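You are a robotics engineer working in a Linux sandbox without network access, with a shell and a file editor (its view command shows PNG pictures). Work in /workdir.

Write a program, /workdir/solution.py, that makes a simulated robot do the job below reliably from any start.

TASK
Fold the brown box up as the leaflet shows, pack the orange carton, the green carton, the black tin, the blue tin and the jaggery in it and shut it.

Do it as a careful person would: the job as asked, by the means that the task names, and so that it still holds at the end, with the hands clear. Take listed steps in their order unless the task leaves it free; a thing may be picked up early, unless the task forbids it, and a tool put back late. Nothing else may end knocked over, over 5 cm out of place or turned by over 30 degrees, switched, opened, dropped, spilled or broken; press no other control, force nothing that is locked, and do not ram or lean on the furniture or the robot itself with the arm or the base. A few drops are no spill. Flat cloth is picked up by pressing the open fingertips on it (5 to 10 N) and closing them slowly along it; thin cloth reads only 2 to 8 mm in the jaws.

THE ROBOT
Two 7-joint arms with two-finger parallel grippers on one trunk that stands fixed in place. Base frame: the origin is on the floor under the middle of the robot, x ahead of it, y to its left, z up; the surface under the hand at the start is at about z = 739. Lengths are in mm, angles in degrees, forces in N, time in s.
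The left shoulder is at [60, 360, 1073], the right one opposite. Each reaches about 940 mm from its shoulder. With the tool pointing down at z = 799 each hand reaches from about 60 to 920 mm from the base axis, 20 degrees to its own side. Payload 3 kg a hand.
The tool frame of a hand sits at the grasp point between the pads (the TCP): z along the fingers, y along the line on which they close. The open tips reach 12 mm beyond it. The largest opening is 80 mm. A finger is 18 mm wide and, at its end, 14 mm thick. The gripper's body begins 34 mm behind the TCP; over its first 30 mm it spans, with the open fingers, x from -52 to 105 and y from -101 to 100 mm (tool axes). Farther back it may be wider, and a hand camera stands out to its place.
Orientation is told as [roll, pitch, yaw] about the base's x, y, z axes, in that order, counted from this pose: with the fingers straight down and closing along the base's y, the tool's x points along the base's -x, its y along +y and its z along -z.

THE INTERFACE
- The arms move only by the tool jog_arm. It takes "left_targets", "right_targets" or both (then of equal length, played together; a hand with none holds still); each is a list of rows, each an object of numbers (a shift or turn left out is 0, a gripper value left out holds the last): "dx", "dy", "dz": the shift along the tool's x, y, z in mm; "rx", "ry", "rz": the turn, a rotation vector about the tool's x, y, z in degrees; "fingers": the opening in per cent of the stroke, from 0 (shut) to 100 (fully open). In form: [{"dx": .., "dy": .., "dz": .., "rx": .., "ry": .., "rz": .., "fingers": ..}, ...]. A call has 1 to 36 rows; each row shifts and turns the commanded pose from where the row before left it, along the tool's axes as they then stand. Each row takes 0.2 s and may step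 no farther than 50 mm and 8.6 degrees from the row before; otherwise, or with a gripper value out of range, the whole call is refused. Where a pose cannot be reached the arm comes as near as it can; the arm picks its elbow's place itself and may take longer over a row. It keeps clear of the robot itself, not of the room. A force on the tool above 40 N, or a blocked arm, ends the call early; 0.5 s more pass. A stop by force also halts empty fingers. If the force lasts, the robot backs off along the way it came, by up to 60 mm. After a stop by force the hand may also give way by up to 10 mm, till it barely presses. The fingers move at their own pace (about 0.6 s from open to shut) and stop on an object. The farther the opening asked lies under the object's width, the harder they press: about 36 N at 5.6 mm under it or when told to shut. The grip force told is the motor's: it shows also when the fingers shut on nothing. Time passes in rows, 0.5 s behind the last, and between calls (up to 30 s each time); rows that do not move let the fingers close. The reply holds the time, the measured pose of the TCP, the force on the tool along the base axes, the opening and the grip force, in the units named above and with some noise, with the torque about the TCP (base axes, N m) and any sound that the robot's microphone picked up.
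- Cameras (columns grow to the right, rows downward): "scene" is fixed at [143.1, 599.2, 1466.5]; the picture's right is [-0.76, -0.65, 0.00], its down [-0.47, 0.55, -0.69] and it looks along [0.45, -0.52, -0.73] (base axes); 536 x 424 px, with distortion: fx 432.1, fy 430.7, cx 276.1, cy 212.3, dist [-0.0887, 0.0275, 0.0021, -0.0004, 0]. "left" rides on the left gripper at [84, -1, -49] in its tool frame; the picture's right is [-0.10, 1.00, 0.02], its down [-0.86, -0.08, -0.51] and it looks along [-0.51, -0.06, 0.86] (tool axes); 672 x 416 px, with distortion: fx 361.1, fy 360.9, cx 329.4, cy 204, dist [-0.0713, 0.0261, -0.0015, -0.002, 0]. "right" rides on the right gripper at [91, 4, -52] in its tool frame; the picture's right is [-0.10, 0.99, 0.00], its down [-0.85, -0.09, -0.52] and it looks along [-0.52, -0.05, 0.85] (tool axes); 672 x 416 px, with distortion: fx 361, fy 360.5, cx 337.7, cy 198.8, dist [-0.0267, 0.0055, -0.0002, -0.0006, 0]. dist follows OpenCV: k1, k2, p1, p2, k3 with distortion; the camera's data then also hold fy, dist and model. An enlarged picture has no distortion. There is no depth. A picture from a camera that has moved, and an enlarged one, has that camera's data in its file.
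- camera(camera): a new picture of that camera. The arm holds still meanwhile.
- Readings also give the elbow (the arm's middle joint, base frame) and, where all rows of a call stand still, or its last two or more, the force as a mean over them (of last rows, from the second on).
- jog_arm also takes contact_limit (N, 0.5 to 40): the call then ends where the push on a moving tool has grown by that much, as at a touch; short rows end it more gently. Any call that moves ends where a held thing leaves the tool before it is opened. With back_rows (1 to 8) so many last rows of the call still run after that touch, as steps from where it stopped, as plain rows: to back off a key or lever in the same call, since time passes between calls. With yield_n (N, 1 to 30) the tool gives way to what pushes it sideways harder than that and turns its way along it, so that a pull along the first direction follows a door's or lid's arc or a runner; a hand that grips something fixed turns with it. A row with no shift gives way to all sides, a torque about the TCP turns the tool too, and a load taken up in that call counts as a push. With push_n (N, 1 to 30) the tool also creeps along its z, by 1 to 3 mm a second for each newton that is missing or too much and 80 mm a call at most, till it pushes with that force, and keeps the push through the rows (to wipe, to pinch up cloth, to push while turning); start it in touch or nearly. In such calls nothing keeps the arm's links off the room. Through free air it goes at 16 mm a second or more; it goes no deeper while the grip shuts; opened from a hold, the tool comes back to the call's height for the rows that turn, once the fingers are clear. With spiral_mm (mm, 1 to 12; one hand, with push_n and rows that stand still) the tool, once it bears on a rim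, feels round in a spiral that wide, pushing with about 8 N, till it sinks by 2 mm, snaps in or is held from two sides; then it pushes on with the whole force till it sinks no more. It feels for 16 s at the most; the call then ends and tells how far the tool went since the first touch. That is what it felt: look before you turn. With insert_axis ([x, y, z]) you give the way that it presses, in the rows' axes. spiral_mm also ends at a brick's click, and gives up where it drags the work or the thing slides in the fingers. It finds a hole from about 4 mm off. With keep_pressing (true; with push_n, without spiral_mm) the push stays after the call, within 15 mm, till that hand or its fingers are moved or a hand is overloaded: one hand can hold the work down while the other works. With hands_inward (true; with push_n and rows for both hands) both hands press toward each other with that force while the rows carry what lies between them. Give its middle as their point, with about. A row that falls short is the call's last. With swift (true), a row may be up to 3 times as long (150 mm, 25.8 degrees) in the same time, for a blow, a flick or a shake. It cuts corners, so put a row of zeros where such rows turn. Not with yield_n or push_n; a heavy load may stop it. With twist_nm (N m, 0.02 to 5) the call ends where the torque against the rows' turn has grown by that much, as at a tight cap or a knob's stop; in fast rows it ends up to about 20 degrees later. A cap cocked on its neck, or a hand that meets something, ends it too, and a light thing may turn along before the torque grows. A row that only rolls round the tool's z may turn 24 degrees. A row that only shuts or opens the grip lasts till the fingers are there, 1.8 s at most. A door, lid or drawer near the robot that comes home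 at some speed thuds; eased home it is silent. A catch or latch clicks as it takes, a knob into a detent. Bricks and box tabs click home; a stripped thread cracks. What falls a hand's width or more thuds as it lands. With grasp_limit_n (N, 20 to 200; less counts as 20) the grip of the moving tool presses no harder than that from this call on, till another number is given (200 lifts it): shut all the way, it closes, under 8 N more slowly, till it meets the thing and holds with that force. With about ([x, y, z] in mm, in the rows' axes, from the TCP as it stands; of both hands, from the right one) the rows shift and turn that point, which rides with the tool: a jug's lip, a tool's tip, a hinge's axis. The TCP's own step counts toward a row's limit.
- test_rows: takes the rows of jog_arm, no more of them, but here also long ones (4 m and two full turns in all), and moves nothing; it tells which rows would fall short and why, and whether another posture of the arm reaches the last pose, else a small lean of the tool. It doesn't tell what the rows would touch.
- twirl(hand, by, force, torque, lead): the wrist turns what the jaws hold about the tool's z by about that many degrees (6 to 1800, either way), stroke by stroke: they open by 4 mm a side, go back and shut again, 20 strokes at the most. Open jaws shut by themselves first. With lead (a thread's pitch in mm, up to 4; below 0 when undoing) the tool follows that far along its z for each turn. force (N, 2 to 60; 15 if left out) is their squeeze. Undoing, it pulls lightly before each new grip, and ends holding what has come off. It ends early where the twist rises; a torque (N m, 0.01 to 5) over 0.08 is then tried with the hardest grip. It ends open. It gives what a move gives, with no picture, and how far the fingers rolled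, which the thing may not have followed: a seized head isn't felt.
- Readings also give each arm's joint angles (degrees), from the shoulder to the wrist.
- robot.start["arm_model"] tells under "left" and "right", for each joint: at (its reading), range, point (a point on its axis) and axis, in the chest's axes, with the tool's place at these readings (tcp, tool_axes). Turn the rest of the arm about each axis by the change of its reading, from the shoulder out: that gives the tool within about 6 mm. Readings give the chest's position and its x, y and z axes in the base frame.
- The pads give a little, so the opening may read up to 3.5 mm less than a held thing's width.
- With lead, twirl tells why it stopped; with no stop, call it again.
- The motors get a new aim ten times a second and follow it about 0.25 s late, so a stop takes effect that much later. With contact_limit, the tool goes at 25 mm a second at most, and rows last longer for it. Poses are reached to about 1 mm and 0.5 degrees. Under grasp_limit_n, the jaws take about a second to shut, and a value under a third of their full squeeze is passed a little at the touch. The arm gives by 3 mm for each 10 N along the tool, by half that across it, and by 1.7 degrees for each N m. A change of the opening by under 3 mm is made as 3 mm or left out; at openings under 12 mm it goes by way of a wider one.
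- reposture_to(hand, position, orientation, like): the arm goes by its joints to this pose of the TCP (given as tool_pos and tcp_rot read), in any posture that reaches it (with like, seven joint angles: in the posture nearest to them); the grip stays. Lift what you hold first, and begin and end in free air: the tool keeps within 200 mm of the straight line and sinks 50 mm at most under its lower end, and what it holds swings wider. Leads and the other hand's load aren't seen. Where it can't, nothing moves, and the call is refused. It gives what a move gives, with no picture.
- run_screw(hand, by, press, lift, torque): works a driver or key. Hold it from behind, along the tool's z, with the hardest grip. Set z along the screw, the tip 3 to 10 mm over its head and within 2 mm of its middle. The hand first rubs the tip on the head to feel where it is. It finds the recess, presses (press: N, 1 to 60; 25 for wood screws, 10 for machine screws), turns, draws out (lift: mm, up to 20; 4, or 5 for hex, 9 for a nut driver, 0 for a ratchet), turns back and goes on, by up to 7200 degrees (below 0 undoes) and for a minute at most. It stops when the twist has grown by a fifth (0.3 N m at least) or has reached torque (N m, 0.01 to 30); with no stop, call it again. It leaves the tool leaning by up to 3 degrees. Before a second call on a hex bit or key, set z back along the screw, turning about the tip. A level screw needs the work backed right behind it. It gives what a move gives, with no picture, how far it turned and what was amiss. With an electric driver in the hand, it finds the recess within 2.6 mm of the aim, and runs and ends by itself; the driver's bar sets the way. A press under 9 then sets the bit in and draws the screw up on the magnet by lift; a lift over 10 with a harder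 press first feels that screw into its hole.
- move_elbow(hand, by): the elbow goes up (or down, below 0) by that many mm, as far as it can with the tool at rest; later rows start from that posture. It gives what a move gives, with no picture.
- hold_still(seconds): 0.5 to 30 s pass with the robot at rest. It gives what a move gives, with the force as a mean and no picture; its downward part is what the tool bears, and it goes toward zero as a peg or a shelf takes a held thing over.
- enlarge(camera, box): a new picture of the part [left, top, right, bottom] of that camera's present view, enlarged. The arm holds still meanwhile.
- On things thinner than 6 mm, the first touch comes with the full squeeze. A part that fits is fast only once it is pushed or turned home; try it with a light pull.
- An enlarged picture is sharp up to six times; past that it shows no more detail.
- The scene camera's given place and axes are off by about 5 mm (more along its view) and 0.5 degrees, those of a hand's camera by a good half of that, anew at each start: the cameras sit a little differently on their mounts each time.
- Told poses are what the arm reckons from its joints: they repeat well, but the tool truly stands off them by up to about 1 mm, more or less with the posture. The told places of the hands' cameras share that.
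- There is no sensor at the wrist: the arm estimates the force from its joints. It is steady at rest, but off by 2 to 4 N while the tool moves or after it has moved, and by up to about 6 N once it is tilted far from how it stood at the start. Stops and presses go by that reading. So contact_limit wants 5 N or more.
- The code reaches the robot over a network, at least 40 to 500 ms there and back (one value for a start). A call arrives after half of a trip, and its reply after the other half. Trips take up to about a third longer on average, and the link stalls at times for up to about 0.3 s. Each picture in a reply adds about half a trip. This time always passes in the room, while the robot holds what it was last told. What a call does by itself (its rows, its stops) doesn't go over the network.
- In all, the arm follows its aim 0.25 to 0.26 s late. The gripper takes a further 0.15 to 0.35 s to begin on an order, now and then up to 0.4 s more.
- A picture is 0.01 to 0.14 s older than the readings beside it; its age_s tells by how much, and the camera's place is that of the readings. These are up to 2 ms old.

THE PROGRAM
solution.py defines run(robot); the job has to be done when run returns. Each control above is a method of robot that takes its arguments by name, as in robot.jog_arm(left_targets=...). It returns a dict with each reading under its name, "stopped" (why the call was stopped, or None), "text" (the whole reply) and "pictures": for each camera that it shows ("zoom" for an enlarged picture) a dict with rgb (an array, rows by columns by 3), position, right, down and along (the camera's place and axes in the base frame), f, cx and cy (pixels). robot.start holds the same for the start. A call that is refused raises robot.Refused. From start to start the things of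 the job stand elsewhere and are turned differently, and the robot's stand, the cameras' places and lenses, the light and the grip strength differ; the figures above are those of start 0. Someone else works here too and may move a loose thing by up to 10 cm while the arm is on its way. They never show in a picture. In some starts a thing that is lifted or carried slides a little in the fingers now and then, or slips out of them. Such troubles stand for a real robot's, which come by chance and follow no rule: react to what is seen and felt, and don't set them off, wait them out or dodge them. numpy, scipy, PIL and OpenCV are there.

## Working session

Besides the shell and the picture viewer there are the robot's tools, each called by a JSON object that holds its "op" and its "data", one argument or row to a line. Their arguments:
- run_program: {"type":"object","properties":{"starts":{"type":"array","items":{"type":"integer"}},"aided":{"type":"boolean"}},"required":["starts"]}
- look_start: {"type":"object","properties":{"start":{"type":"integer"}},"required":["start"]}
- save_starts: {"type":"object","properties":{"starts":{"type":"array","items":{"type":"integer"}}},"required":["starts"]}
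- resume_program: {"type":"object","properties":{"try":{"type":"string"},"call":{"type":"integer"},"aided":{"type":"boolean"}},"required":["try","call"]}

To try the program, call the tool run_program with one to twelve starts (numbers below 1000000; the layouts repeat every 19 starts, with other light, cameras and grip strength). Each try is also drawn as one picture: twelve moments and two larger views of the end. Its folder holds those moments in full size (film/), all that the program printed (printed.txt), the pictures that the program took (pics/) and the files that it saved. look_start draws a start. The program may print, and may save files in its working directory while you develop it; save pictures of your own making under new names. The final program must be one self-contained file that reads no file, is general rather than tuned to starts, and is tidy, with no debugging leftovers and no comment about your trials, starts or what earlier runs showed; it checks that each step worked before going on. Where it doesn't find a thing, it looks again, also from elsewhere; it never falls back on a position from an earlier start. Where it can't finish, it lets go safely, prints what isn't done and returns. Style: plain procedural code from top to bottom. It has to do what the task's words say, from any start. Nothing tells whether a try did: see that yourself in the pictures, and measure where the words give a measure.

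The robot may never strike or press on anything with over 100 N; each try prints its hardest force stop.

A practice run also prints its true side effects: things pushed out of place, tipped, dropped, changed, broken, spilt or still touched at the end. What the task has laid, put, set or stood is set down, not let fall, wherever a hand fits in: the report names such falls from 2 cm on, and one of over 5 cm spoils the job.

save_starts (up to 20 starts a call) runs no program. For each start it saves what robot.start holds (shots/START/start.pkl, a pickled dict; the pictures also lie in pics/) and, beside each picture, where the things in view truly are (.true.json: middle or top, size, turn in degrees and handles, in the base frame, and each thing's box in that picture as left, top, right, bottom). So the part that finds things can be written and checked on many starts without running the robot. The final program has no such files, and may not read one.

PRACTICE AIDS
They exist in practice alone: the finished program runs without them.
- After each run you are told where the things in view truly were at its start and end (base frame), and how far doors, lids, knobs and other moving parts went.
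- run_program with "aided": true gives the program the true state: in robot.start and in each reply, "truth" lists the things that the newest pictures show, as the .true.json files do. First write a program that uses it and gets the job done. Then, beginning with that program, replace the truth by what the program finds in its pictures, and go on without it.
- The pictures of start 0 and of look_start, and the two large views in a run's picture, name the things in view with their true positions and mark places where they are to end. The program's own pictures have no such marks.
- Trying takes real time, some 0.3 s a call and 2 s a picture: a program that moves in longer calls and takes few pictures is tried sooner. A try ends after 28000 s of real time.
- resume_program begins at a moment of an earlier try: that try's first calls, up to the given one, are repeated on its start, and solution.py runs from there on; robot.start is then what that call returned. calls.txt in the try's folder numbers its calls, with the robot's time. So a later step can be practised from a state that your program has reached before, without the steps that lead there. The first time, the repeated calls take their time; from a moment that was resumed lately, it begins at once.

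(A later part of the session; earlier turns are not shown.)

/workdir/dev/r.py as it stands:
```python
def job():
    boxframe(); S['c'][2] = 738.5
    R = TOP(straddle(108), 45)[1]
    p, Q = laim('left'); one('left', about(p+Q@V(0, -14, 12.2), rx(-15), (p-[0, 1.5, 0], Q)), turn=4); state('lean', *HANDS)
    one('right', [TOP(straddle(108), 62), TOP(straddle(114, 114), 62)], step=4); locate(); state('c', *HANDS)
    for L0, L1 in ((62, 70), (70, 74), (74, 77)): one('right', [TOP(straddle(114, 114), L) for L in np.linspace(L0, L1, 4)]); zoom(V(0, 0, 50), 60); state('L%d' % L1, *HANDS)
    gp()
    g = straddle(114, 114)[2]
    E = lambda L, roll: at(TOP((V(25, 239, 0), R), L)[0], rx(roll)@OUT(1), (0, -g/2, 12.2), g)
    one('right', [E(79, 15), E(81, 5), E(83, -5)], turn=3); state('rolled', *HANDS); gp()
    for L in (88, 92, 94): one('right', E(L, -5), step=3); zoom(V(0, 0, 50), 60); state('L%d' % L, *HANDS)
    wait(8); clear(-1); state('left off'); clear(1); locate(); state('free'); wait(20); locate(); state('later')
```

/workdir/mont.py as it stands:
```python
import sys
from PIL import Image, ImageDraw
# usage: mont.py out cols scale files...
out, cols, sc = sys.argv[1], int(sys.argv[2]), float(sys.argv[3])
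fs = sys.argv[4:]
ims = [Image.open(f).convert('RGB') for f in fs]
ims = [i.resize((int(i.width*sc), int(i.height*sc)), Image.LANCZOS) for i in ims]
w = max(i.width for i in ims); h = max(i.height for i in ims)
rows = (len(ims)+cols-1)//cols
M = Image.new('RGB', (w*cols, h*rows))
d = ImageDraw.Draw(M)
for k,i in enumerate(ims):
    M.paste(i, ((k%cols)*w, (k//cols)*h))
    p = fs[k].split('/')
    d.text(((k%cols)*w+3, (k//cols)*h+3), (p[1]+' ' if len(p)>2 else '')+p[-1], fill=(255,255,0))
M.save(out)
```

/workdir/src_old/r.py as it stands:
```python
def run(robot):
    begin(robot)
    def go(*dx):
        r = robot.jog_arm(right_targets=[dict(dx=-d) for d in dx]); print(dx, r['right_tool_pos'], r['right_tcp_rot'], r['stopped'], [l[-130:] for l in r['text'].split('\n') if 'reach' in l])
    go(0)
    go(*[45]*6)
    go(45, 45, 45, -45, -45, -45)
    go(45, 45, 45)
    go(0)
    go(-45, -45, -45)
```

```bash
cd /workdir; cat src/f_lid.py; cat src/dbg.py; ls runs/100_start102 runs/100_start102/film runs/100_start102/pics; sed -n 95,128p runs/100_start102/calls.txt
```

```text
# ---------------------------------------------------------------- folding the lid

def on_lid(pose, wall, lid=0, pitch=0):
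    """A pose given on the flat lid, once the back wall and the lid are bent so far and the box is tipped forward."""
    return about((0, -80, 0.5), rx(pitch), about((0, 79, 1.5), rx(wall - pitch), about((0, 129.2, 1.5), rx(lid), pose)))


def beside_lid(s, x, z, opening, pad=-1):
    """A hand that points across the flat lid, with the tip of its lower (-1) or upper (+1) pad at x and z over the card."""
    axes = np.array([[0, 1, 0], [0, 0, -s], [-s, 0, 0]], float).T
    return at((s * x, 227, 1.5 + z), axes, (0, -s * pad * opening / 2, TIP), opening)


def wing_grip(s, angle, wall=LID_SLOPE, back=0, opening=0):
    """A hand that holds a wing by its faces."""
    grip = about((s * 110, 227, 0), rz(s * 12), beside_lid(s, 110 + back, -opening / 2, opening))
    return on_lid(about((s * 87, 0, 1.5), ry(-s * angle), grip), wall)


def flap_grip(angle, wall, back=0, opening=0):
    grip = at((20, 297, 1.5), rx(-90) @ outward(RIGHT, 38), (0, 0, TIP + back), opening)
    return on_lid(about((0, 277.3, 1.5), rx(angle), grip), wall)


def level_hand(s, pose):
    move(s, (vec(s * 240, 45, 220), outward(s), pose[2]))
    repose(s, pose, LEVEL_POSTURE)


def raise_back():
    """Tips the box forward to get a finger under the lid, and carries the back wall upright."""
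    # With the palm down on the wall's edge, the box cannot turn between the fingers.
    grip = (-45, 5.5, 0)
    take_side(*grip)
    carry = beside_lid(LEFT, 92, -1.5, 30)
    slope = max(state['box'].get('back wall', 0), 38)
    tip = slope - state['box'].get('back wall', 0)
    move(RIGHT, [side_grip(*grip, pitch) for pitch in ramp(0, tip, 4)])
    entry = [on_lid(beside_lid(LEFT, x, -1.5 * tip - 10, 80), slope, pitch=tip) for x in (200, 92)]
    level_hand(LEFT, entry[0])
    move(LEFT, [entry[1], on_lid(carry, slope, pitch=tip)], step=15)
    stages = [(np.interp(k, (0, 7, 14), (slope, 56, 95)), np.interp(k, (0, 7), (tip, 0))) for k in range(15)]
    move_hands({LEFT: [on_lid(carry, wall, pitch=pitch) for wall, pitch in stages], RIGHT: [side_grip(*grip, pitch) for _, pitch in stages]})
    wait(SETTING_TIME)
    move(LEFT, [on_lid(carry, wall) for wall in ramp(90, LID_SLOPE, 5)] + [wing_grip(LEFT, 0, back=back, opening=13) for back in (-14, 0)])
    require(set_fingers(LEFT, 0) > 1, 'the left wing is not between the fingers')
    set_fingers(RIGHT, 40)
    move(RIGHT, shifted(aim(RIGHT), z=85))
    level_hand(RIGHT, on_lid(beside_lid(RIGHT, 220, 40, 60), LID_SLOPE))


def crease_wings():
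    """Cranks both wings up by their faces, so that they stay a little raised."""
    move(RIGHT, [wing_grip(RIGHT, 0, back=back, opening=60) for back in (40, 0)], step=15)
    require(set_fingers(RIGHT, 0) > 1, 'the right wing is not between the fingers')
    move_hands({s: [wing_grip(s, angle) for angle in ramp(4, 68, 4)] for s in HAND})
    wait(5)
    move_hands({s: [wing_grip(s, angle) for angle in ramp(68, 30, 4)] for s in HAND})


def clasp(s, wall):
    """The lid and its doubled wing loosely between the fingers."""
    return on_lid(beside_lid(s, 45, -1.5, 15), wall)


def bend_wing(s, wall):
    """Pushes a wing well past square with the upper finger, while the lower finger comes to back the lid."""
    def at_edge(angle):
        x, z, early = 87 + on_face(angle, 41)[0], 41 * sind(angle), np.interp(angle, (55, 85), (1, 0))
        return about((s * x, 0, 1.5 + z), ry(-s * 12 * early), beside_lid(s, x, z - 8, 50, 1))

    def at_face(angle):
        x, z = on_face(angle, 33)
        return beside_lid(s, 87 + x, z, z + np.interp(angle, (100, 125), (17, 2)), 1)

    arc = [at_edge(angle) for angle in ramp(25, 85, 5)] + [at_face(angle) for angle in ramp(90, 145, 5)]
    set_fingers(s, 30)
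    move(s, [wing_grip(s, 30, wall, 30, 30), on_lid(shifted(arc[0], x=s * 15), wall)], step=15)
    move(s, [on_lid(pose, wall) for pose in arc] + [clasp(s, wall)], step=8, rewind=14)


def free_wing(s, wall):
    """Opens the clasp and follows the wing's edge outward with the upper finger."""
    def follow(angle):
        x, z = on_face(angle, 41)
        return on_lid(beside_lid(s, 82 + x, z, z + np.interp(angle, (140, 160), (6, 2)), 1), wall)

    move(s, [follow(angle) for angle in ramp(160, 100, 6)], step=6)
    for x in (76, 200):
        move(s, on_lid(beside_lid(s, x, 54, 75, 1), wall), step=20)


def fold_lid():
    """One hand holds the lid by a wing or by its flap while the other hand bends the next part."""
    def crank_flap(start, end):
        stages = np.linspace(start, end, abs(end[0] - start[0]) // 4)
        move_hands({RIGHT: [flap_grip(*stage) for stage in stages], LEFT: [clasp(LEFT, wall) for _, wall in stages]})

    # The flap's angle, and the back wall's at which the right hand reaches the flap.
    flat, bent, rested = (0, 82), (92, 48), (48, 64)
    first = flat if state['box'].get('lid flap', 0) < 25 else rested
    raise_back()
    if state['box'].get('right lid wing', 0) < 50:
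        crease_wings()
        bend_wing(RIGHT, LID_SLOPE)
        wait(SETTING_TIME)
        free_wing(RIGHT, LID_SLOPE)
    move(LEFT, [wing_grip(LEFT, 30, wall) for wall in ramp(LID_SLOPE, first[1], 4)])
    take_posture(RIGHT)
    move(RIGHT, [raised(aim(RIGHT), 290), flap_grip(*first, 60, 50)])
    move(RIGHT, flap_grip(*first, 0, 50), step=10)
    require(set_fingers(RIGHT, 0) > 1, 'the flap is not between the fingers')
    bend_wing(LEFT, first[1])
    crank_flap(first, bent)
    wait(3)
    crank_flap(bent, rested)
    free_wing(LEFT, rested[1])
    set_fingers(RIGHT, 70)
    move(RIGHT, [flap_grip(*rested, 42, 70), shifted(flap_grip(*rested, 50, 70), 80, -60)], step=10)


def rebend_wing(s):
    """Bends a wing once more, while the other hand holds the lid by the other wing from above."""
    def grip(wall, back=0, opening=0):
        pose = at((-s * 87, 202, 24), rx(-35) @ rz(90) @ DOWN, (0, 0, TIP + back), opening)
        return on_lid(about((-s * 87, 0, 1.5), ry(s * (state['box'][HAND[-s] + ' lid wing'] - 90)), pose), wall)

    slope = state['box']['back wall']
    require(state['box'][HAND[-s] + ' lid wing'] > 70, 'neither wing stands')
    level_hand(s, on_lid(beside_lid(s, 220, 40, 60), LID_SLOPE))
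    reach(-s, grip(slope, 45, 40), 200)
    move(-s, grip(slope, 0, 40), step=10)
    require(set_fingers(-s, 0) > 1, 'the wing is not between the fingers')
    move(-s, [grip(wall) for wall in ramp(slope, LID_SLOPE, 3)])
    bend_wing(s, LID_SLOPE)
    wait(2 * SETTING_TIME)
    free_wing(s, LID_SLOPE)
    move(-s, [grip(wall) for wall in ramp(LID_SLOPE, slope, 3)])
    set_fingers(-s, 40)
    move(-s, grip(slope, 100, 40), step=20)


def square_wings():
    for s in HAND:
        wing = HAND[s] + ' lid wing'
        square = {wing: (90, 95, 120)}
        if state['box'][wing] < 90 and survey(square):
            achieve(square, rebend_wing, s)


# ---------------------------------------------------------------- shutting

def astride_corner(flap, lid):
    """The right hand with one fingertip on the lid and the other on the flap."""
    y, z = on_face(flap, 24)
    return on_lid(spanning(10, (277.3 + y, 1.5 + z), (239, 0)), 90, lid)


def lid_press(lid, roll, opening):
    """The rear fingertip of the right hand on the lid."""
    return at(on_lid((vec(10, 239, 0), DOWN, None), 90, lid)[0], rx(roll) @ outward(RIGHT), (0, -opening / 2, TIP), opening)


def wall_stop(end, x, y, z):
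    """Two fingertips side by side outside the front or the back wall, with the hand leaning away from the box."""
    return at((x, end * y, z), rx(-35 if end > 0 else 18) @ rz(-end * 90) @ DOWN, (-9, 0, TIP), 70)


def prop(x, wall, lid=0):
    """The shut fingers of the left hand across the outside of the lid, with the wrist kept off the table."""
    behind = 21 * abs(cosd(wall + lid - 70)) + 9 * abs(sind(wall + lid - 70))
    lean = np.interp(wall, (15, 32), (16, 0))
    place = on_lid(at((-x - 100 * sind(lean), 250, -behind), DOWN), wall, lid)[0]
    return at(place, ry(lean) @ on_lid(beside_lid(LEFT, 0, 0, 0), 70)[1], (0, 0, TIP), 0)


def tuck_lid():
    """Swings the lid over, bends its flap in between the fingers and presses it home behind the front wall."""
    square_wings()
    low = np.clip(state['box']['back wall'] + state['box']['lid'] * 0.7 - 6, 17, 72)
    level_hand(LEFT, prop(200, 55))
    reach(RIGHT, wall_stop(FRONT, -30, 100, 30))
    move(RIGHT, wall_stop(FRONT, -30, 81, 30), step=6)
    move(LEFT, [prop(130, low), prop(52, low)], step=20)
    rise = [prop(52, wall) for wall in ramp(low, 90, 4)]
    move(LEFT, rise)
    if not move(LEFT, [prop(52, 90, lid) for lid in ramp(4, 48, 4)], contact_limit=14):
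        move(LEFT, rise[::-1], step=12)
        raise RuntimeError('a wing meets a side wall')
    wait(2)
    move(RIGHT, [wall_stop(FRONT, -30, 110, 35), wall_stop(FRONT, 0, 130, 170)])
    reach(RIGHT, shifted(lid_press(47, -25, 80), z=15), 200)
    move(RIGHT, lid_press(48, -25, 80), step=5)
    move(LEFT, [prop(52, 90, 42), prop(130, 90, 42), prop(230, 90, 42)], step=25)
    move(RIGHT, [lid_press(lid, roll, 80) for lid, roll in ((55, -20), (60, -10))], step=5)
    take_posture(LEFT)
    move(RIGHT, astride_corner(70, 60), step=5, swing=4)
    move(LEFT, wall_stop(BACK, -165, 130, 200))
    reach(LEFT, wall_stop(BACK, -15, 110, 45), 130)
    move(LEFT, wall_stop(BACK, -15, 78.5, 45), step=6)
    move(RIGHT, [astride_corner(flap, 62) for flap in ramp(80, 115, 8)], step=5, swing=4)
    for lid in (70, 73, 76):
        move(RIGHT, astride_corner(115, lid), step=4)
    opening = aim(RIGHT)[2]
    move(RIGHT, [lid_press(lid, roll, opening) for lid, roll in ((78, 15), (80, 5), (82, 0), (89.5, -3))], step=3, swing=3)
    wait(SETTING_TIME)
    move(LEFT, [wall_stop(BACK, -15, 110, 50), wall_stop(BACK, -15, 130, 130), wall_stop(BACK, -165, 130, 200)])


def press_lid():
    reach(RIGHT, lid_press(72, -3, 30), 150)
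    move(RIGHT, lid_press(89.5, -3, 30), step=3, contact_limit=25)
    wait(SETTING_TIME)


def lid_gape():
    return 180 - state['box']['back wall'] - state['box']['lid']


def looks_shut():
    return not survey({'back wall': (80, 88, 100), 'lid': (78, 92, 99), 'lid flap': (20, 88, 140)}) and lid_gape() < 3


def push_from_edge():
    """Slides the shut box back till all of it stands on the table."""
    way = 22 - min(inside_edge(s * 93, -81) for s in HAND)
    if way > 5:
        reach(RIGHT, wall_stop(FRONT, 0, 105, 25))
        move(RIGHT, [wall_stop(FRONT, 0, y, 25) for y in (81 - way, 81 - way, 105)], step=5)
        x, y, _ = to_base(at((0, way, 0), DOWN))[0]
        adopt(dict(state['box'], x=x, y=y))
        require(looks_shut(), 'the lid has come open again')




# ---- development only
import pickle
np.set_printoptions(precision=1, suppress=True, linewidth=200)
TRUTH = {}; DBG = {'n': 0, 'log': 'log.pkl', 'shown': {}}
_call = call
def note(r):
    for t in (r.get('truth') or []): TRUTH[t['name']] = t
    keep = ('taken', 'truth') if 'taken' in r else [k for k in r if k.endswith(('tool_pos', 'tcp_rot', 'ft_force', 'opening', 'stopped', 'finger_force', 'clock', 'angles'))]
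    with open(DBG['log'], 'ab') as f: pickle.dump({k: r.get(k) for k in keep} | {'frame': (state.get('origin'), state.get('yaw')), 'tag': DBG.get('tag')}, f)
def say(*a, **k):
    with open('notes.txt', 'a') as f: print(*a, file=f, **k)
def call(control, **a):
    try: r = _call(control, **a)
    except RuntimeError as e: print('  %d' % DBG['n'], str(e)[:60]); raise
    DBG['n'] += 1; note(r)
    if r['stopped']: (say if 'contact_limit' in a or 'left the tool' in r['stopped'] else print)('  %d STOP' % DBG['n'], r['stopped'][8:75])
    for l in r['text'].split('\n'):
        if 'out of reach' in l: DBG['oor'] = DBG.get('oor', 0) + 1; (print if DBG['oor'] < 4 else say)('  %d !!' % DBG['n'], l[:22], '..', l[l.rfind('row '):][:110])
        if l.startswith('heard'): (say if l.strip() == 'heard: click, click' else print)('  %d' % DBG['n'], l[:40])
    return r
SHORT = {'right side':'RS','left side':'LS','front wall':'FW','back wall':'BW','wall top':'WT','inner wall':'IW','lid':'LID','lid flap':'FL','right front ear':'RFE','left front ear':'LFE','right back ear':'RBE','left back ear':'LBE','right lid wing':'RW','left lid wing':'LW'}
def fmt(v, d=0): return ','.join('%.*f' % (d, x) for x in v)
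def show(tag, *hands):
    t = '%d %s:' % (DBG['n'], tag)
    for s in hands: t += ' %s(%s)F(%s)g%.1f' % (HAND[s][0], fmt(measured(s)[0], 1), fmt(reading(s, 'ft_force')@rz(state['yaw'])), reading(s, 'opening'))
    for n, b in TRUTH.items():
        if n == 'brown box': v = ' box(%s)y%.0ft%.0f' % (fmt((b['centre']-state['origin'])@rz(state['yaw'])), b['yaw']-state['yaw'], b['tilt'])
        elif 'now' in b: v = ' %s=%d' % (SHORT.get(n[10:], n[10:]), round(b['now']))
        else: continue
        if DBG['shown'].get(n, v if v.endswith('=0') else None) != v: t += v
        DBG['shown'][n] = v
    print(t)
def true_frame(z=True):
    b = TRUTH['brown box']
    adopt(dict(state['box'], x=b['centre'][0], y=b['centre'][1], z=b['centre'][2]-1.5 if z else state['origin'][2], yaw=b['yaw']))
def begin(robot, **saved):
    state.update(robot=robot, reply=robot.start, clicks=0, **saved); adopt(saved.get('box') or dict(x=520, y=150, z=739, yaw=0))
    state['aim'] = {s: to_base(measured(s)) for s in HAND}; note(robot.start)
def mark(t): pass
def _project(pic, P):
    d = np.asarray(P, float) - pic['position']
    return vec(pic['cx'], pic['cy'])+pic['f']*vec(d@pic['right'], d@pic['down'])/(d@pic['along'])
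def peek(tag, force=0, P=(0, 60, 70), half=85):
    mark(tag)
    if not (force or DBG.get('peek')): return
    if 'scene' not in DBG: DBG['scene'] = state['robot'].start['pictures'].get('scene') or call('camera', camera='scene')['pictures']['scene']
    u, v = _project(DBG['scene'], to_base((vec(*P), DOWN, 0))[0])
    call('enlarge', camera='scene', box=[int(max(0,u-half*1.26)), int(max(0,v-half)), int(min(535,u+half*1.26)), int(min(423,v+half))]); show(tag, *HAND)
_survey, _locate, _drag, _fit_thing, _read_box = survey, locate, drag_blank, fit_thing, read_box
def read_box(g, views, panels):
    b = _read_box(g, views, panels); T = TRUTH.get('brown box'); t = '%d t%d box %s m%.2f' % (DBG['n'], state['reply']['clock'], fmt([b[k] for k in PLACE]), edge_marks(b, views).mean())
    if T: t += ' err ' + fmt([b['x']-T['centre'][0], b['y']-T['centre'][1], b['z']+1.5-T['centre'][2], b['yaw']-T['yaw']])
    for k in b:
        v = TRUTH.get('brown box ' + k, {}).get('now')
        if k in panels or v is not None and abs(v - b[k]) > 6 and k not in ('wall top', 'inner wall') and not ('front ear' in k and b.get('front wall', 0) > 80): t += ' %s=%d' % (SHORT[k], round(b[k])) + ('/%d' % round(v) if v is not None and abs(v - b[k]) > 2.5 else '')
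    say(t); return b
def survey(e):
    amiss = _survey(e)
    with open('state.pkl', 'ab') as f: pickle.dump((DBG['n'], {k: state[k] for k in ('box', 'mounts', 'card', 'edge')}), f)
    if amiss: print('  %d amiss' % DBG['n'], {k: round(state['box'][k]) for k in amiss})
    return amiss
def fit_thing(t, v):
    t = _fit_thing(t, v); T = TRUTH.get(t['name'])
    say(' %d %s (%s) m%.2f' % (DBG['n'], t['name'][:3], fmt(spot_in_box(t['place'])), t['match']) + (' e' + fmt(np.r_[t['place'] - T['centre'][:2], t['width'] - T['size'][1]]) if T else ''), end=';' if t['level'] == ON_BOARD or abs(spot_in_box(t['place'])[0]) < 45 else '\n'); return t
def see(tag, cam='left'): call('camera', camera=cam); show(tag, *HAND)

def attempt(action, *arguments):
    try: action(*arguments)
    except RuntimeError as trouble:
        print('  retry', action.__name__, str(trouble)[:90]); peek('trouble', 1); let_go()
_look_from = look_from
def look_from(poses, **o):
    v = _look_from(poses, **o)
    if list(poses) == [LEFT]:
        b = state['box']; say('[w %.2f %.2f %.2f]' % tuple(edge_marks(dict(b, x=b['x'] + d, y=b['y'] + e), v).mean() for d, e in ((0, 0), (12, 0), (0, 15))), end='')
    return v
runs/100_start102:
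calls.txt
film
film.png
pics
printed.txt
solution.py

runs/100_start102/film:
00_0s.png
01_21s.png
02_48s.png
03_66s.png
04_91s.png
05_108s.png
06_140s.png
07_166s.png
08_209s.png
09_244s.png
10_308s.png
11_343s.png

runs/100_start102/pics:
000_left.json
000_left.png
000_right.json
000_right.png
000_scene.json
000_scene.png
002_left.json
002_left.png
003_right.json
003_right.png
006_left.json
006_left.png
007_right.json
007_right.png
010_left.json
010_left.png
011_right.json
011_right.png
028_left.json
028_left.png
030_right.json
030_right.png
043_left.json
043_left.png
044_right.json
044_right.png
071_left.json
071_left.png
072_right.json
072_right.png
095_left.json
095_left.png
096_right.json
096_right.png
118_left.json
118_left.png
119_right.json
119_right.png
141_left.json
141_left.png
142_right.json
142_right.png
95 208.6 s jog_arm
96 210.7 s jog_arm
97 212.8 s jog_arm
98 219.8 s jog_arm
99 228.5 s hold_still
100 231.4 s jog_arm
101 233.1 s jog_arm
102 235.1 s jog_arm
103 236.0 s reposture_to
104 237.9 s jog_arm
105 239.5 s jog_arm
106 240.9 s jog_arm
107 241.9 s reposture_to
108 243.6 s jog_arm
109 244.6 s jog_arm
110 244.8 s camera
111 245.2 s camera
112 251.9 s jog_arm
113 253.9 s jog_arm
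114 254.8 s jog_arm
115 256.1 s jog_arm
116 258.2 s jog_arm
117 259.7 s jog_arm
118 261.3 s jog_arm
119 268.2 s jog_arm
120 276.9 s hold_still
121 280.8 s jog_arm
122 282.1 s jog_arm
123 284.1 s jog_arm
124 285.0 s jog_arm
125 286.1 s jog_arm
126 287.2 s jog_arm
127 288.2 s jog_arm
128 289.1 s jog_arm
```

View /workdir/runs/100_start102/film.png

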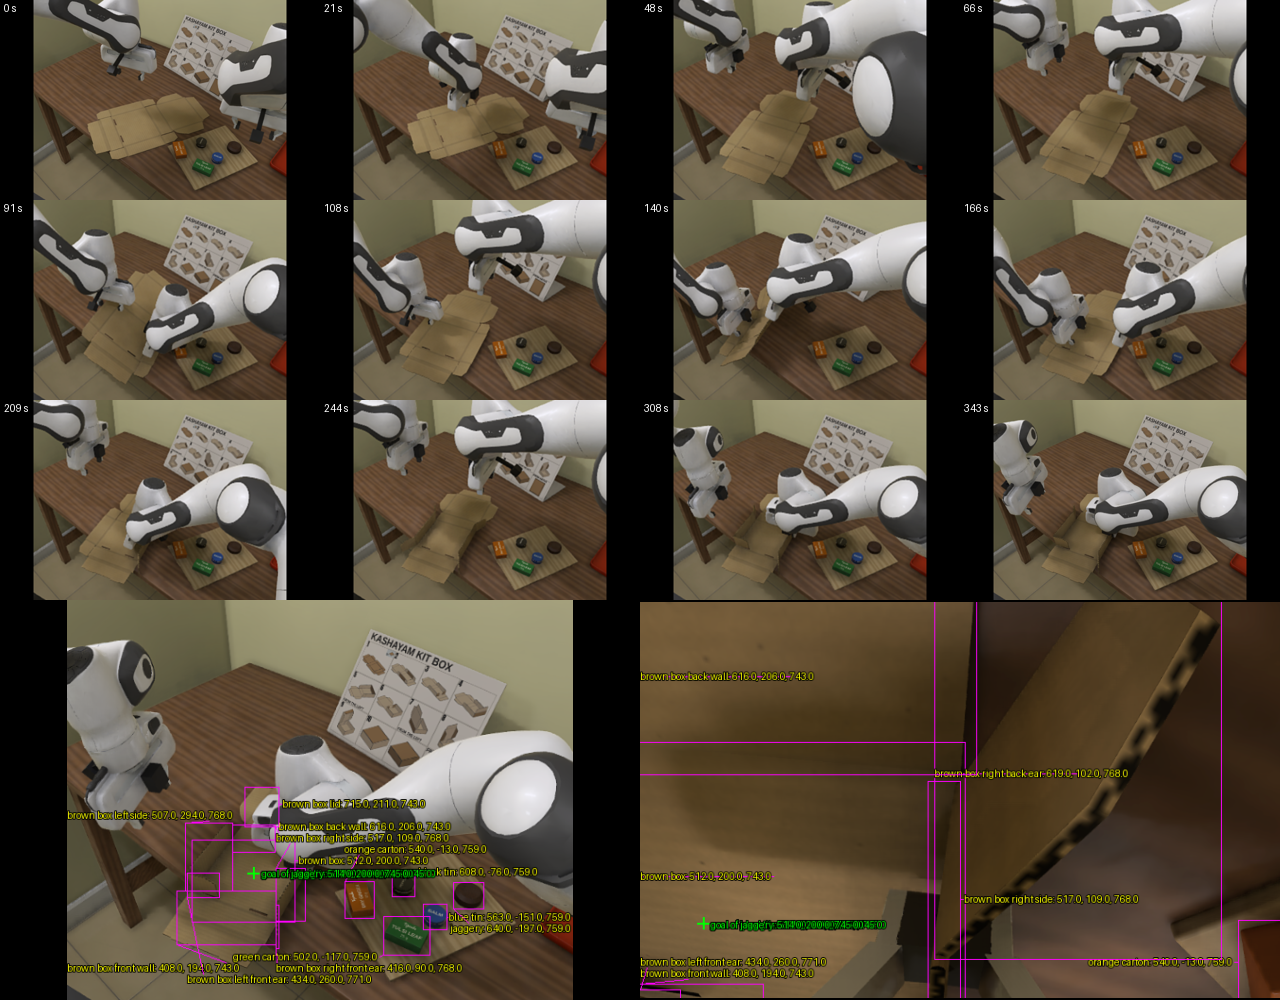

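```bash
cd /workdir; sed -n 1,96p runs/100_start102/calls.txt | awk '{printf "%s %s %s; ", $1,$2,substr($4,1,4)}'; echo; cat mk.sh final.sh; cat dev/res.py
```

```text
1 2.0 jog_; 2 2.3 came; 3 2.7 came; 4 6.1 jog_; 5 6.3 came; 6 6.8 came; 7 14.1 jog_; 8 14.3 came; 9 14.8 came; 10 18.5 jog_; 11 20.7 jog_; 12 22.6 jog_; 13 24.8 jog_; 14 26.4 jog_; 15 30.3 jog_; 16 32.8 jog_; 17 34.7 jog_; 18 36.6 jog_; 19 42.8 jog_; 20 44.3 jog_; 21 47.6 jog_; 22 47.9 came; 23 48.3 came; 24 50.5 jog_; 25 52.0 jog_; 26 54.2 repo; 27 56.4 jog_; 28 57.7 jog_; 29 59.4 jog_; 30 63.9 repo; 31 65.6 jog_; 32 66.6 jog_; 33 66.8 came; 34 67.2 came; 35 69.6 jog_; 36 71.5 jog_; 37 73.8 jog_; 38 77.2 jog_; 39 79.1 jog_; 40 83.0 jog_; 41 91.0 jog_; 42 96.7 hold; 43 100.6 jog_; 44 102.3 jog_; 45 104.6 jog_; 46 106.3 repo; 47 108.2 jog_; 48 109.8 jog_; 49 112.7 jog_; 50 113.9 repo; 51 115.6 jog_; 52 116.5 jog_; 53 116.7 came; 54 117.2 came; 55 120.0 jog_; 56 121.9 jog_; 57 124.2 jog_; 58 126.3 jog_; 59 128.4 jog_; 60 134.3 jog_; 61 140.1 hold; 62 143.4 jog_; 63 145.2 jog_; 64 146.7 jog_; 65 147.8 repo; 66 149.5 jog_; 67 151.1 jog_; 68 152.4 jog_; 69 153.5 repo; 70 155.4 jog_; 71 156.4 jog_; 72 156.6 came; 73 157.1 came; 74 160.1 jog_; 75 162.0 jog_; 76 164.3 jog_; 77 166.4 jog_; 78 168.6 jog_; 79 175.5 jog_; 80 184.2 hold; 81 187.2 jog_; 82 188.8 jog_; 83 190.2 jog_; 84 191.2 repo; 85 193.2 jog_; 86 194.9 jog_; 87 196.8 jog_; 88 197.9 repo; 89 199.7 jog_; 90 200.6 jog_; 91 200.8 came; 92 201.3 came; 93 204.3 jog_; 94 206.3 jog_; 95 208.6 jog_; 96 210.7 jog_; 
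cd /workdir; cat src/[a-h]_*.py src/dbg.py src/r.py > solution.py
cd /workdir; cat src/[a-h]_*.py > solution.py
"""python dev/res.py run start call  (body on stdin) -> src/r.py that resumes with the saved state"""
import sys,pickle,numpy as np,os,textwrap
run,st,n=map(int,sys.argv[1:4]); S=None
with open('/workdir/runs/%03d_start%d/state.pkl'%(run,st),'rb') as f:
    while True:
        try: k,s=pickle.load(f)
        except EOFError: break
        if k<=n or S is None: S=s
r=lambda a: 'vec(%s)'%','.join('%.3f'%x for x in a)
open('/workdir/src/r.py','w').write('def run(robot):\n    begin(robot, box=%r, mounts={-1:%s,1:%s}, card=%s, edge=(%s,%s))\n    if state["box"].get("front wall",0)>84: state["box"].update(LOCKED); state["settled"] += LOCKED\n    try:\n%s\n    except RuntimeError as e: print("FAILED", str(e)[:90]); peek("stop", 1)\n'%({k:round(float(v),2) for k,v in S['box'].items()},r(S['mounts'][-1]),r(S['mounts'][1]),r(S['card']),*map(r,S.get('edge',((0,0,0),(1,0,0)))),textwrap.indent(sys.stdin.read(),' '*8)))
os.system('sh /workdir/mk.sh')
```

```bash
cd /workdir; cat > solution.py <<'EOF'
def run(robot):
    print(robot.start['text'][:1500])
EOF
```

```text
(no output)
```

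{"op": "resume_program", "data": {
  "try": "100_start102",
  "call": 124
}}

```text
start 102: the program ran to its end; ended at 285 s after 0 calls; force stops 0; side effects: remedy box right side is still touched; picture: runs/101_start102/film.png
truly, at the start (base frame, mm): brown box middle [591.0, 204.0, 743.0], turned -131.0 degrees; orange carton middle [540.0, -14.0, 759.0], turned 35.0 degrees; brown box inside top [592.0, 203.0, 745.0], turned -131.0 degrees; green carton middle [502.0, -117.0, 759.0], turned -95.0 degrees; black tin middle [608.0, -76.0, 759.0], turned -3.0 degrees; blue tin middle [563.0, -151.0, 759.0], turned -91.0 degrees; jaggery middle [640.0, -197.0, 759.0], turned -54.0 degrees; brown box front wall middle [512.0, 273.0, 743.0], turned to -0.0 degrees (shut 90.0, open 0.0); brown box back wall middle [669.0, 136.0, 743.0], turned to -0.0 degrees (shut 90.0, open 0.0); brown box left side middle [668.0, 292.0, 743.0], turned to 0.0 degrees (shut 90.0, open 0.0); brown box right side middle [514.0, 117.0, 743.0], turned to 0.0 degrees (shut 90.0, open 0.0); brown box wall top middle [491.0, 292.0, 743.0], turned to -0.0 degrees (shut 90.0, open 0.0); brown box left front ear middle [588.0, 361.0, 743.0], turned to -0.0 degrees (shut 90.0, open 0.0); brown box left back ear middle [746.0, 224.0, 743.0], turned to 0.0 degrees (shut 90.0, open 0.0); brown box inner wall middle [470.0, 310.0, 743.0], turned to -0.0 degrees (shut 90.0, open 0.0); brown box right front ear middle [435.0, 186.0, 743.0], turned to -0.0 degrees (shut 90.0, open 0.0)
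truly, at the end (base frame, mm): brown box middle [512.0, 200.0, 743.0], turned -87.0 degrees; orange carton middle [540.0, -13.0, 759.0], turned 35.0 degrees; brown box inside top [514.0, 200.0, 745.0], turned -87.0 degrees; green carton middle [502.0, -117.0, 759.0], turned -95.0 degrees; black tin middle [608.0, -76.0, 759.0], turned -3.0 degrees; blue tin middle [563.0, -151.0, 759.0], turned -91.0 degrees; jaggery middle [640.0, -197.0, 759.0], turned -54.0 degrees; brown box right side middle [518.0, 109.0, 768.0], turned to 90.1 degrees (shut 90.0, open 0.0); brown box right back ear middle [619.0, 102.0, 768.0], turned to -25.5 degrees (shut 90.0, open 0.0); brown box back wall middle [616.0, 206.0, 743.0], turned to 0.0 degrees (shut 90.0, open 0.0); brown box left side middle [507.0, 294.0, 768.0], turned to 85.0 degrees (shut 90.0, open 0.0); brown box right front ear middle [416.0, 90.0, 768.0], turned to -25.5 degrees (shut 90.0, open 0.0); brown box left front ear middle [434.0, 260.0, 771.0], turned to 91.3 degrees (shut 90.0, open 0.0); brown box right lid wing middle [725.0, 106.0, 744.0], turned to 1.3 degrees (shut 90.0, open 0.0); brown box front wall middle [408.0, 194.0, 743.0], turned to 0.0 degrees (shut 90.0, open 0.0); brown box lid middle [715.0, 212.0, 743.0], turned to -0.0 degrees (shut 90.0, open 0.0)
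truly, parts that move: brown box front wall turns from 90 (shut) to 0 (open) degrees: -0 at the start, -0 to 1.7 on the way, 0 at the end; brown box back wall turns from 90 (shut) to 0 (open) degrees: -0 at the start, -0.1 to 14.1 on the way, 0 at the end; brown box left side turns from 90 (shut) to 0 (open) degrees: 0 at the start, 0 to 154.3 on the way, 85 at the end; brown box right side turns from 90 (shut) to 0 (open) degrees: 0 at the start, 0 to 152.1 on the way, 90.1 at the end; brown box wall top turns from 90 (shut) to 0 (open) degrees: -0 at the start, -0 to -0 on the way, -0 at the end; brown box left front ear turns from 90 (shut) to 0 (open) degrees: -0 at the start, -57.4 to 154.2 on the way, 91.3 at the end; brown box left back ear turns from 90 (shut) to 0 (open) degrees: 0 at the start, -57.3 to 0 on the way, -30.5 at the end; brown box inner wall turns from 90 (shut) to 0 (open) degrees: -0 at the start, -0 to -0 on the way, -0 at the end
clock: 285.0
left_tool_pos: [459.4, 345.6, 890.1]
left_tcp_rot: [5.4, -6.2, -83.0]
left_ft_force: [-1.1, 0.2, 0.0]
left_mean force: [-1.09, 0.1, 0.1]
left_torque: [0.03, -0.21, -0.05]
left_opening: 80.0
left_finger_force: 0.0
left_joint angles: [7.0, 15.6, -11.7, 127.3, -163.2, -32.8, 79.5]
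left_elbow: [223.0, 356.9, 1356.0]
right_tool_pos: [561.1, 111.3, 770.1]
right_tcp_rot: [0.0, 0.2, -176.8]
right_ft_force: [2.2, -0.4, -0.1]
right_mean force: [2.31, -0.5, 0.04]
right_torque: [0.04, 0.19, 0.26]
right_opening: 2.8
right_finger_force: 30.4
right_joint angles: [5.7, 62.9, 46.9, 88.4, -54.2, 53.4, -112.0]
right_elbow: [358.9, -268.9, 1167.0]
left joints allow a turn about the tool's z of: [280.0, -40.0]
chest position: [-0.0, -0.1, 1072.9]
chest axes: [[1.0, 0.0, 0.0], [0.0, 1.0, 0.0], [0.0, 0.0, 1.0]]
```

View /workdir/runs/100_start105/film.png

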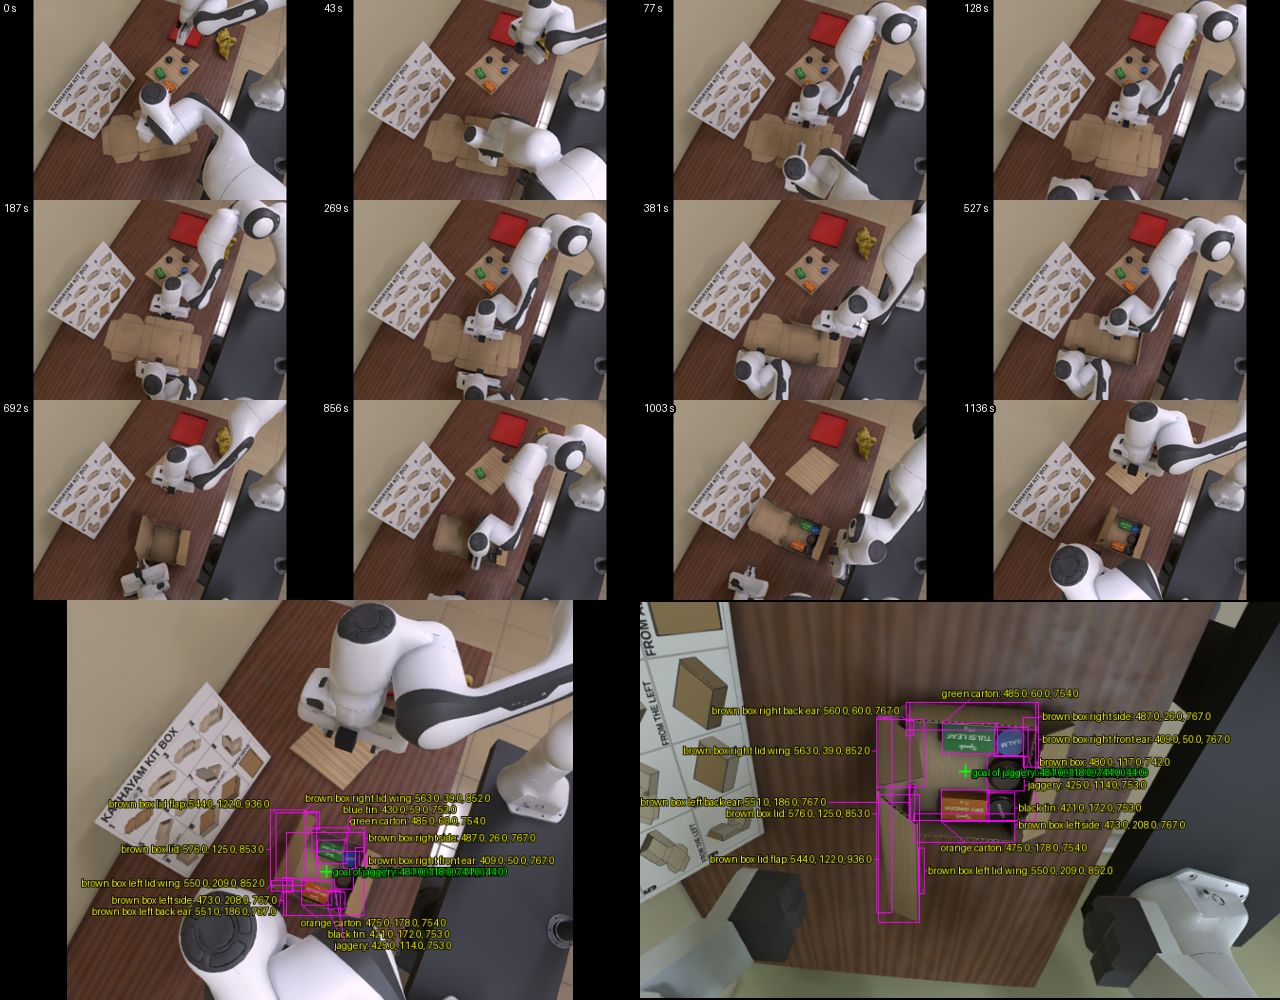

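```bash
cd /workdir; awk '$4!="jog_arm"{printf "%s %s %s; ", $1,$2,substr($4,1,4)}' runs/100_start105/calls.txt; echo; ls runs/100_start105/pics/*.png | xargs -n1 basename | tr '\n' ' '
```

```text
2 2.7 came; 3 3.1 came; 5 6.5 came; 6 6.8 came; 8 13.9 came; 9 14.2 came; 22 47.6 came; 23 47.9 came; 26 54.2 repo; 30 64.3 repo; 33 67.0 came; 34 67.3 came; 42 96.2 hold; 46 104.5 repo; 50 112.9 repo; 53 115.7 came; 54 116.0 came; 56 118.0 came; 57 118.3 came; 59 121.3 came; 60 121.7 came; 68 153.2 hold; 72 162.5 repo; 76 172.3 repo; 79 175.7 came; 80 176.0 came; 87 198.1 hold; 91 205.7 repo; 95 211.2 repo; 98 214.1 came; 99 214.3 came; 106 240.9 hold; 110 247.4 repo; 114 253.8 repo; 117 256.4 came; 118 256.7 came; 125 284.2 hold; 129 291.6 repo; 133 298.7 repo; 136 301.5 came; 137 301.8 came; 145 331.7 hold; 149 339.6 repo; 153 345.6 repo; 156 348.3 came; 157 348.6 came; 165 376.3 hold; 169 383.6 repo; 173 389.7 repo; 176 392.3 came; 177 392.7 came; 183 409.4 hold; 188 418.7 repo; 191 421.5 came; 192 421.8 came; 199 444.0 hold; 216 489.8 repo; 220 495.6 repo; 223 498.2 came; 224 498.5 came; 232 527.0 hold; 236 535.6 repo; 240 541.7 repo; 243 544.8 came; 244 545.1 came; 253 574.6 hold; 257 581.6 repo; 262 589.9 repo; 265 592.7 came; 266 593.0 came; 273 612.5 repo; 276 627.7 hold; 282 642.4 repo; 286 656.4 hold; 291 677.6 hold; 297 691.6 repo; 305 715.7 hold; 314 735.2 repo; 318 743.7 repo; 321 746.3 came; 322 746.6 came; 324 752.3 came; 326 756.1 came; 328 758.4 came; 330 760.6 came; 332 764.9 came; 334 766.1 came; 336 768.3 came; 348 786.5 came; 350 787.7 came; 357 797.6 came; 359 798.9 came; 361 802.6 came; 363 803.8 came; 365 806.0 came; 377 823.6 came; 379 824.9 came; 386 835.0 came; 388 836.2 came; 390 839.0 came; 392 840.3 came; 394 842.6 came; 406 860.2 came; 408 861.4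 came; 415 871.4 came; 417 872.6 came; 419 876.2 came; 421 877.5 came; 423 879.6 came; 435 897.6 came; 437 898.9 came; 444 909.0 came; 446 910.2 came; 448 912.2 came; 450 913.5 came; 452 915.3 came; 454 916.5 came; 456 918.5 came; 458 919.7 came; 460 921.4 came; 462 922.7 came; 464 926.4 came; 466 927.6 came; 468 929.8 came; 480 950.1 came; 482 951.3 came; 485 958.6 repo; 488 962.5 came; 489 962.8 came; 491 972.7 repo; 504 1008.3 repo; 508 1016.6 repo; 511 1019.4 came; 512 1019.7 came; 514 1024.5 came; 515 1024.9 came; 517 1032.1 came; 518 1032.4 came; 520 1047.2 repo; 527 1067.7 hold; 535 1085.5 repo; 546 1113.7 hold; 550 1120.4 repo; 554 1128.1 repo; 557 1130.8 came; 558 1131.1 came; 560 1135.9 came; 561 1136.2 came; 
000_left.png 000_right.png 000_scene.png 002_left.png 003_right.png 006_left.png 007_right.png 010_left.png 011_right.png 028_left.png 030_right.png 043_left.png 044_right.png 071_left.png 072_right.png 074_left.png 075_right.png 078_left.png 079_right.png 103_left.png 105_right.png 126_left.png 127_right.png 148_left.png 149_right.png 170_left.png 171_right.png 192_left.png 193_right.png 214_left.png 215_right.png 230_left.png 231_right.png 266_left.png 267_right.png 287_left.png 288_right.png 311_left.png 312_right.png 371_left.png 372_right.png 374_left.png 376_right.png 378_right.png 380_right.png 382_right.png 384_left.png 386_right.png 399_right.png 401_left.png 408_right.png 410_left.png 412_right.png 414_left.png 416_right.png 429_right.png 431_left.png 438_right.png 440_left.png 442_right.png 444_left.png 446_right.png 459_right.png 461_left.png 468_right.png 470_left.png 472_right.png 474_left.png 476_right.png 488_right.png 490_left.png 498_right.png 500_left.png 502_right.png 504_left.png 506_right.png 508_left.png 510_right.png 512_left.png 514_right.png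 516_left.png 518_right.png 520_left.png 522_right.png 535_right.png 537_left.png 543_left.png 544_right.png 567_left.png 568_right.png 570_left.png 571_right.png 573_left.png 574_right.png 615_left.png 616_right.png 618_left.png 619_right.png 
```

```bash
cd /workdir/runs/100_start105/pics; python /workdir/mont.py /tmp/m.png 2 0.9 266_left.png 267_right.png 311_left.png 312_right.png 371_left.png 372_right.png
```

```text
(no output)
```

View /tmp/m.png

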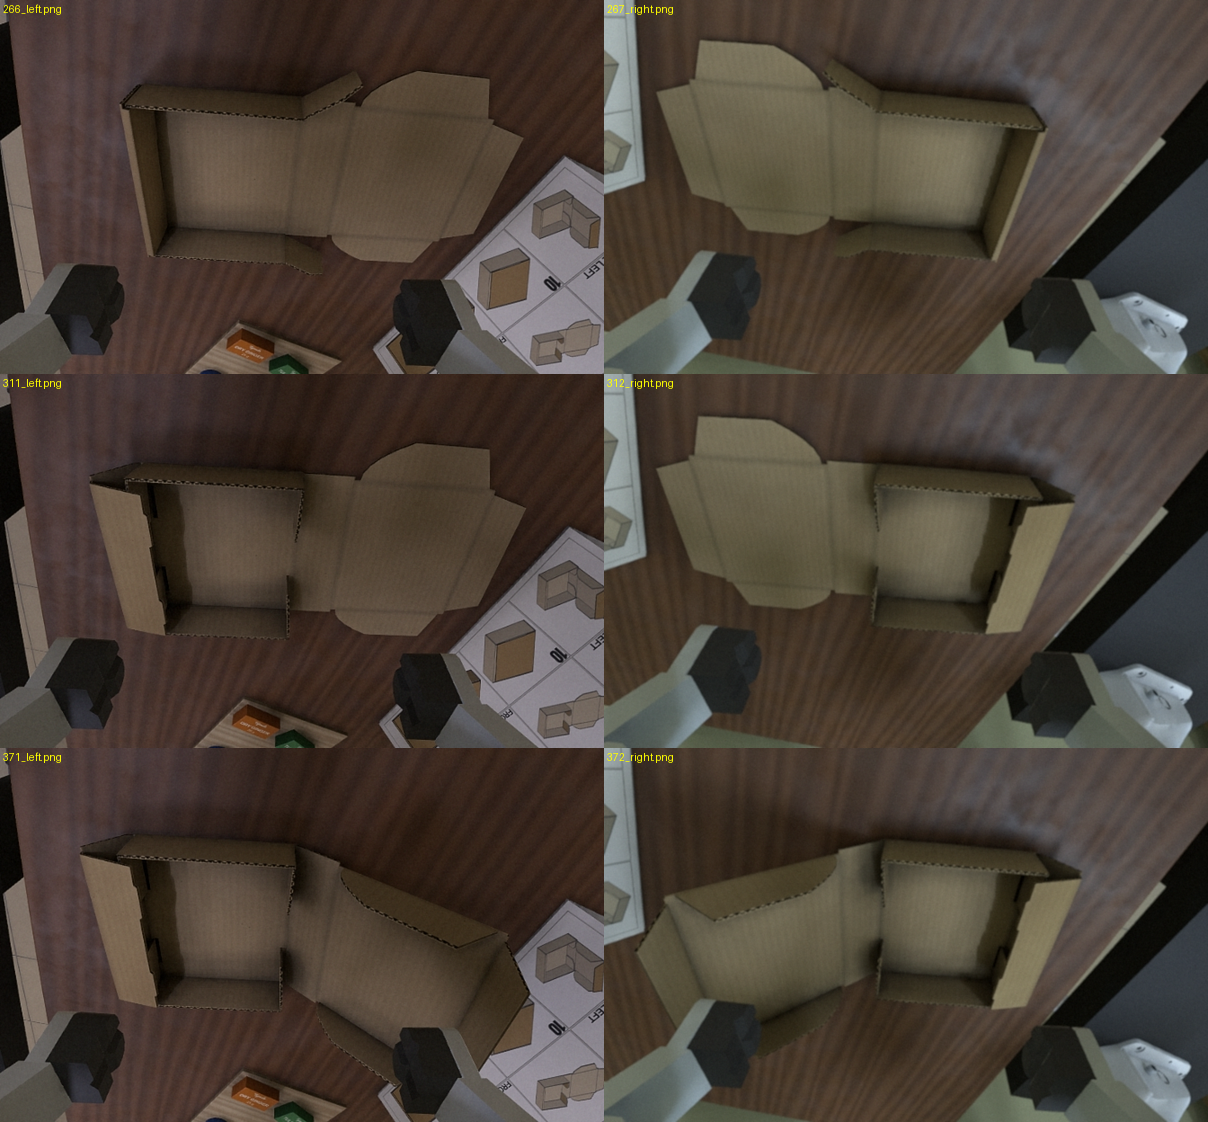

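```bash
cd /workdir/runs/100_start105/pics; python - <<'EOF'
from PIL import Image
import glob
a=Image.open('266_left.png').crop((110,70,270,310)).resize((480,720),Image.LANCZOS)
b=Image.open('267_right.png').crop((370,90,530,330)).resize((480,720),Image.LANCZOS)
c=Image.open('287_left.png').crop((80,70,240,310)).resize((480,720),Image.LANCZOS)
m=Image.new('RGB',(1440,720)); [m.paste(x.point(lambda v:min(255,v*1.7)),(480*i,0)) for i,x in enumerate((a,b,c))]; m.save('/tmp/m.png')
EOF
sed -n 193,245p ../calls.txt | awk '{printf "%s %s %s; ", $1,$2,substr($4,1,4)}'; for s in 95 96 97 98 99 101 103 104 108 119; do echo; awk '$4=="hold_still"{n++; if(n==8){a=$1}} a&&$4=="reposture_to"&&!d{d=1; printf "%d calls", $1-a}' ../../100_start$s/calls.txt; done
```

```text
193 424.5 jog_; 194 426.4 jog_; 195 428.6 jog_; 196 431.1 jog_; 197 433.0 jog_; 198 440.3 jog_; 199 444.0 hold; 200 447.4 jog_; 201 449.3 jog_; 202 450.9 jog_; 203 458.8 jog_; 204 461.2 jog_; 205 468.8 jog_; 206 470.2 jog_; 207 472.4 jog_; 208 474.1 jog_; 209 475.1 jog_; 210 476.4 jog_; 211 479.9 jog_; 212 481.3 jog_; 213 484.8 jog_; 214 486.0 jog_; 215 487.9 jog_; 216 489.8 repo; 217 491.7 jog_; 218 492.9 jog_; 219 494.5 jog_; 220 495.6 repo; 221 497.2 jog_; 222 498.1 jog_; 223 498.2 came; 224 498.5 came; 225 502.2 jog_; 226 504.0 jog_; 227 506.2 jog_; 228 507.9 jog_; 229 510.1 jog_; 230 511.5 jog_; 231 518.4 jog_; 232 527.0 hold; 233 530.0 jog_; 234 531.3 jog_; 235 533.9 jog_; 236 535.6 repo; 237 537.4 jog_; 238 539.0 jog_; 239 540.6 jog_; 240 541.7 repo; 241 543.7 jog_; 242 544.6 jog_; 243 544.8 came; 244 545.1 came; 245 550.4 jog_; 
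18 calls
18 calls
14 calls
5 calls
18 calls
18 calls
14 calls
13 calls
18 calls
14 calls
```

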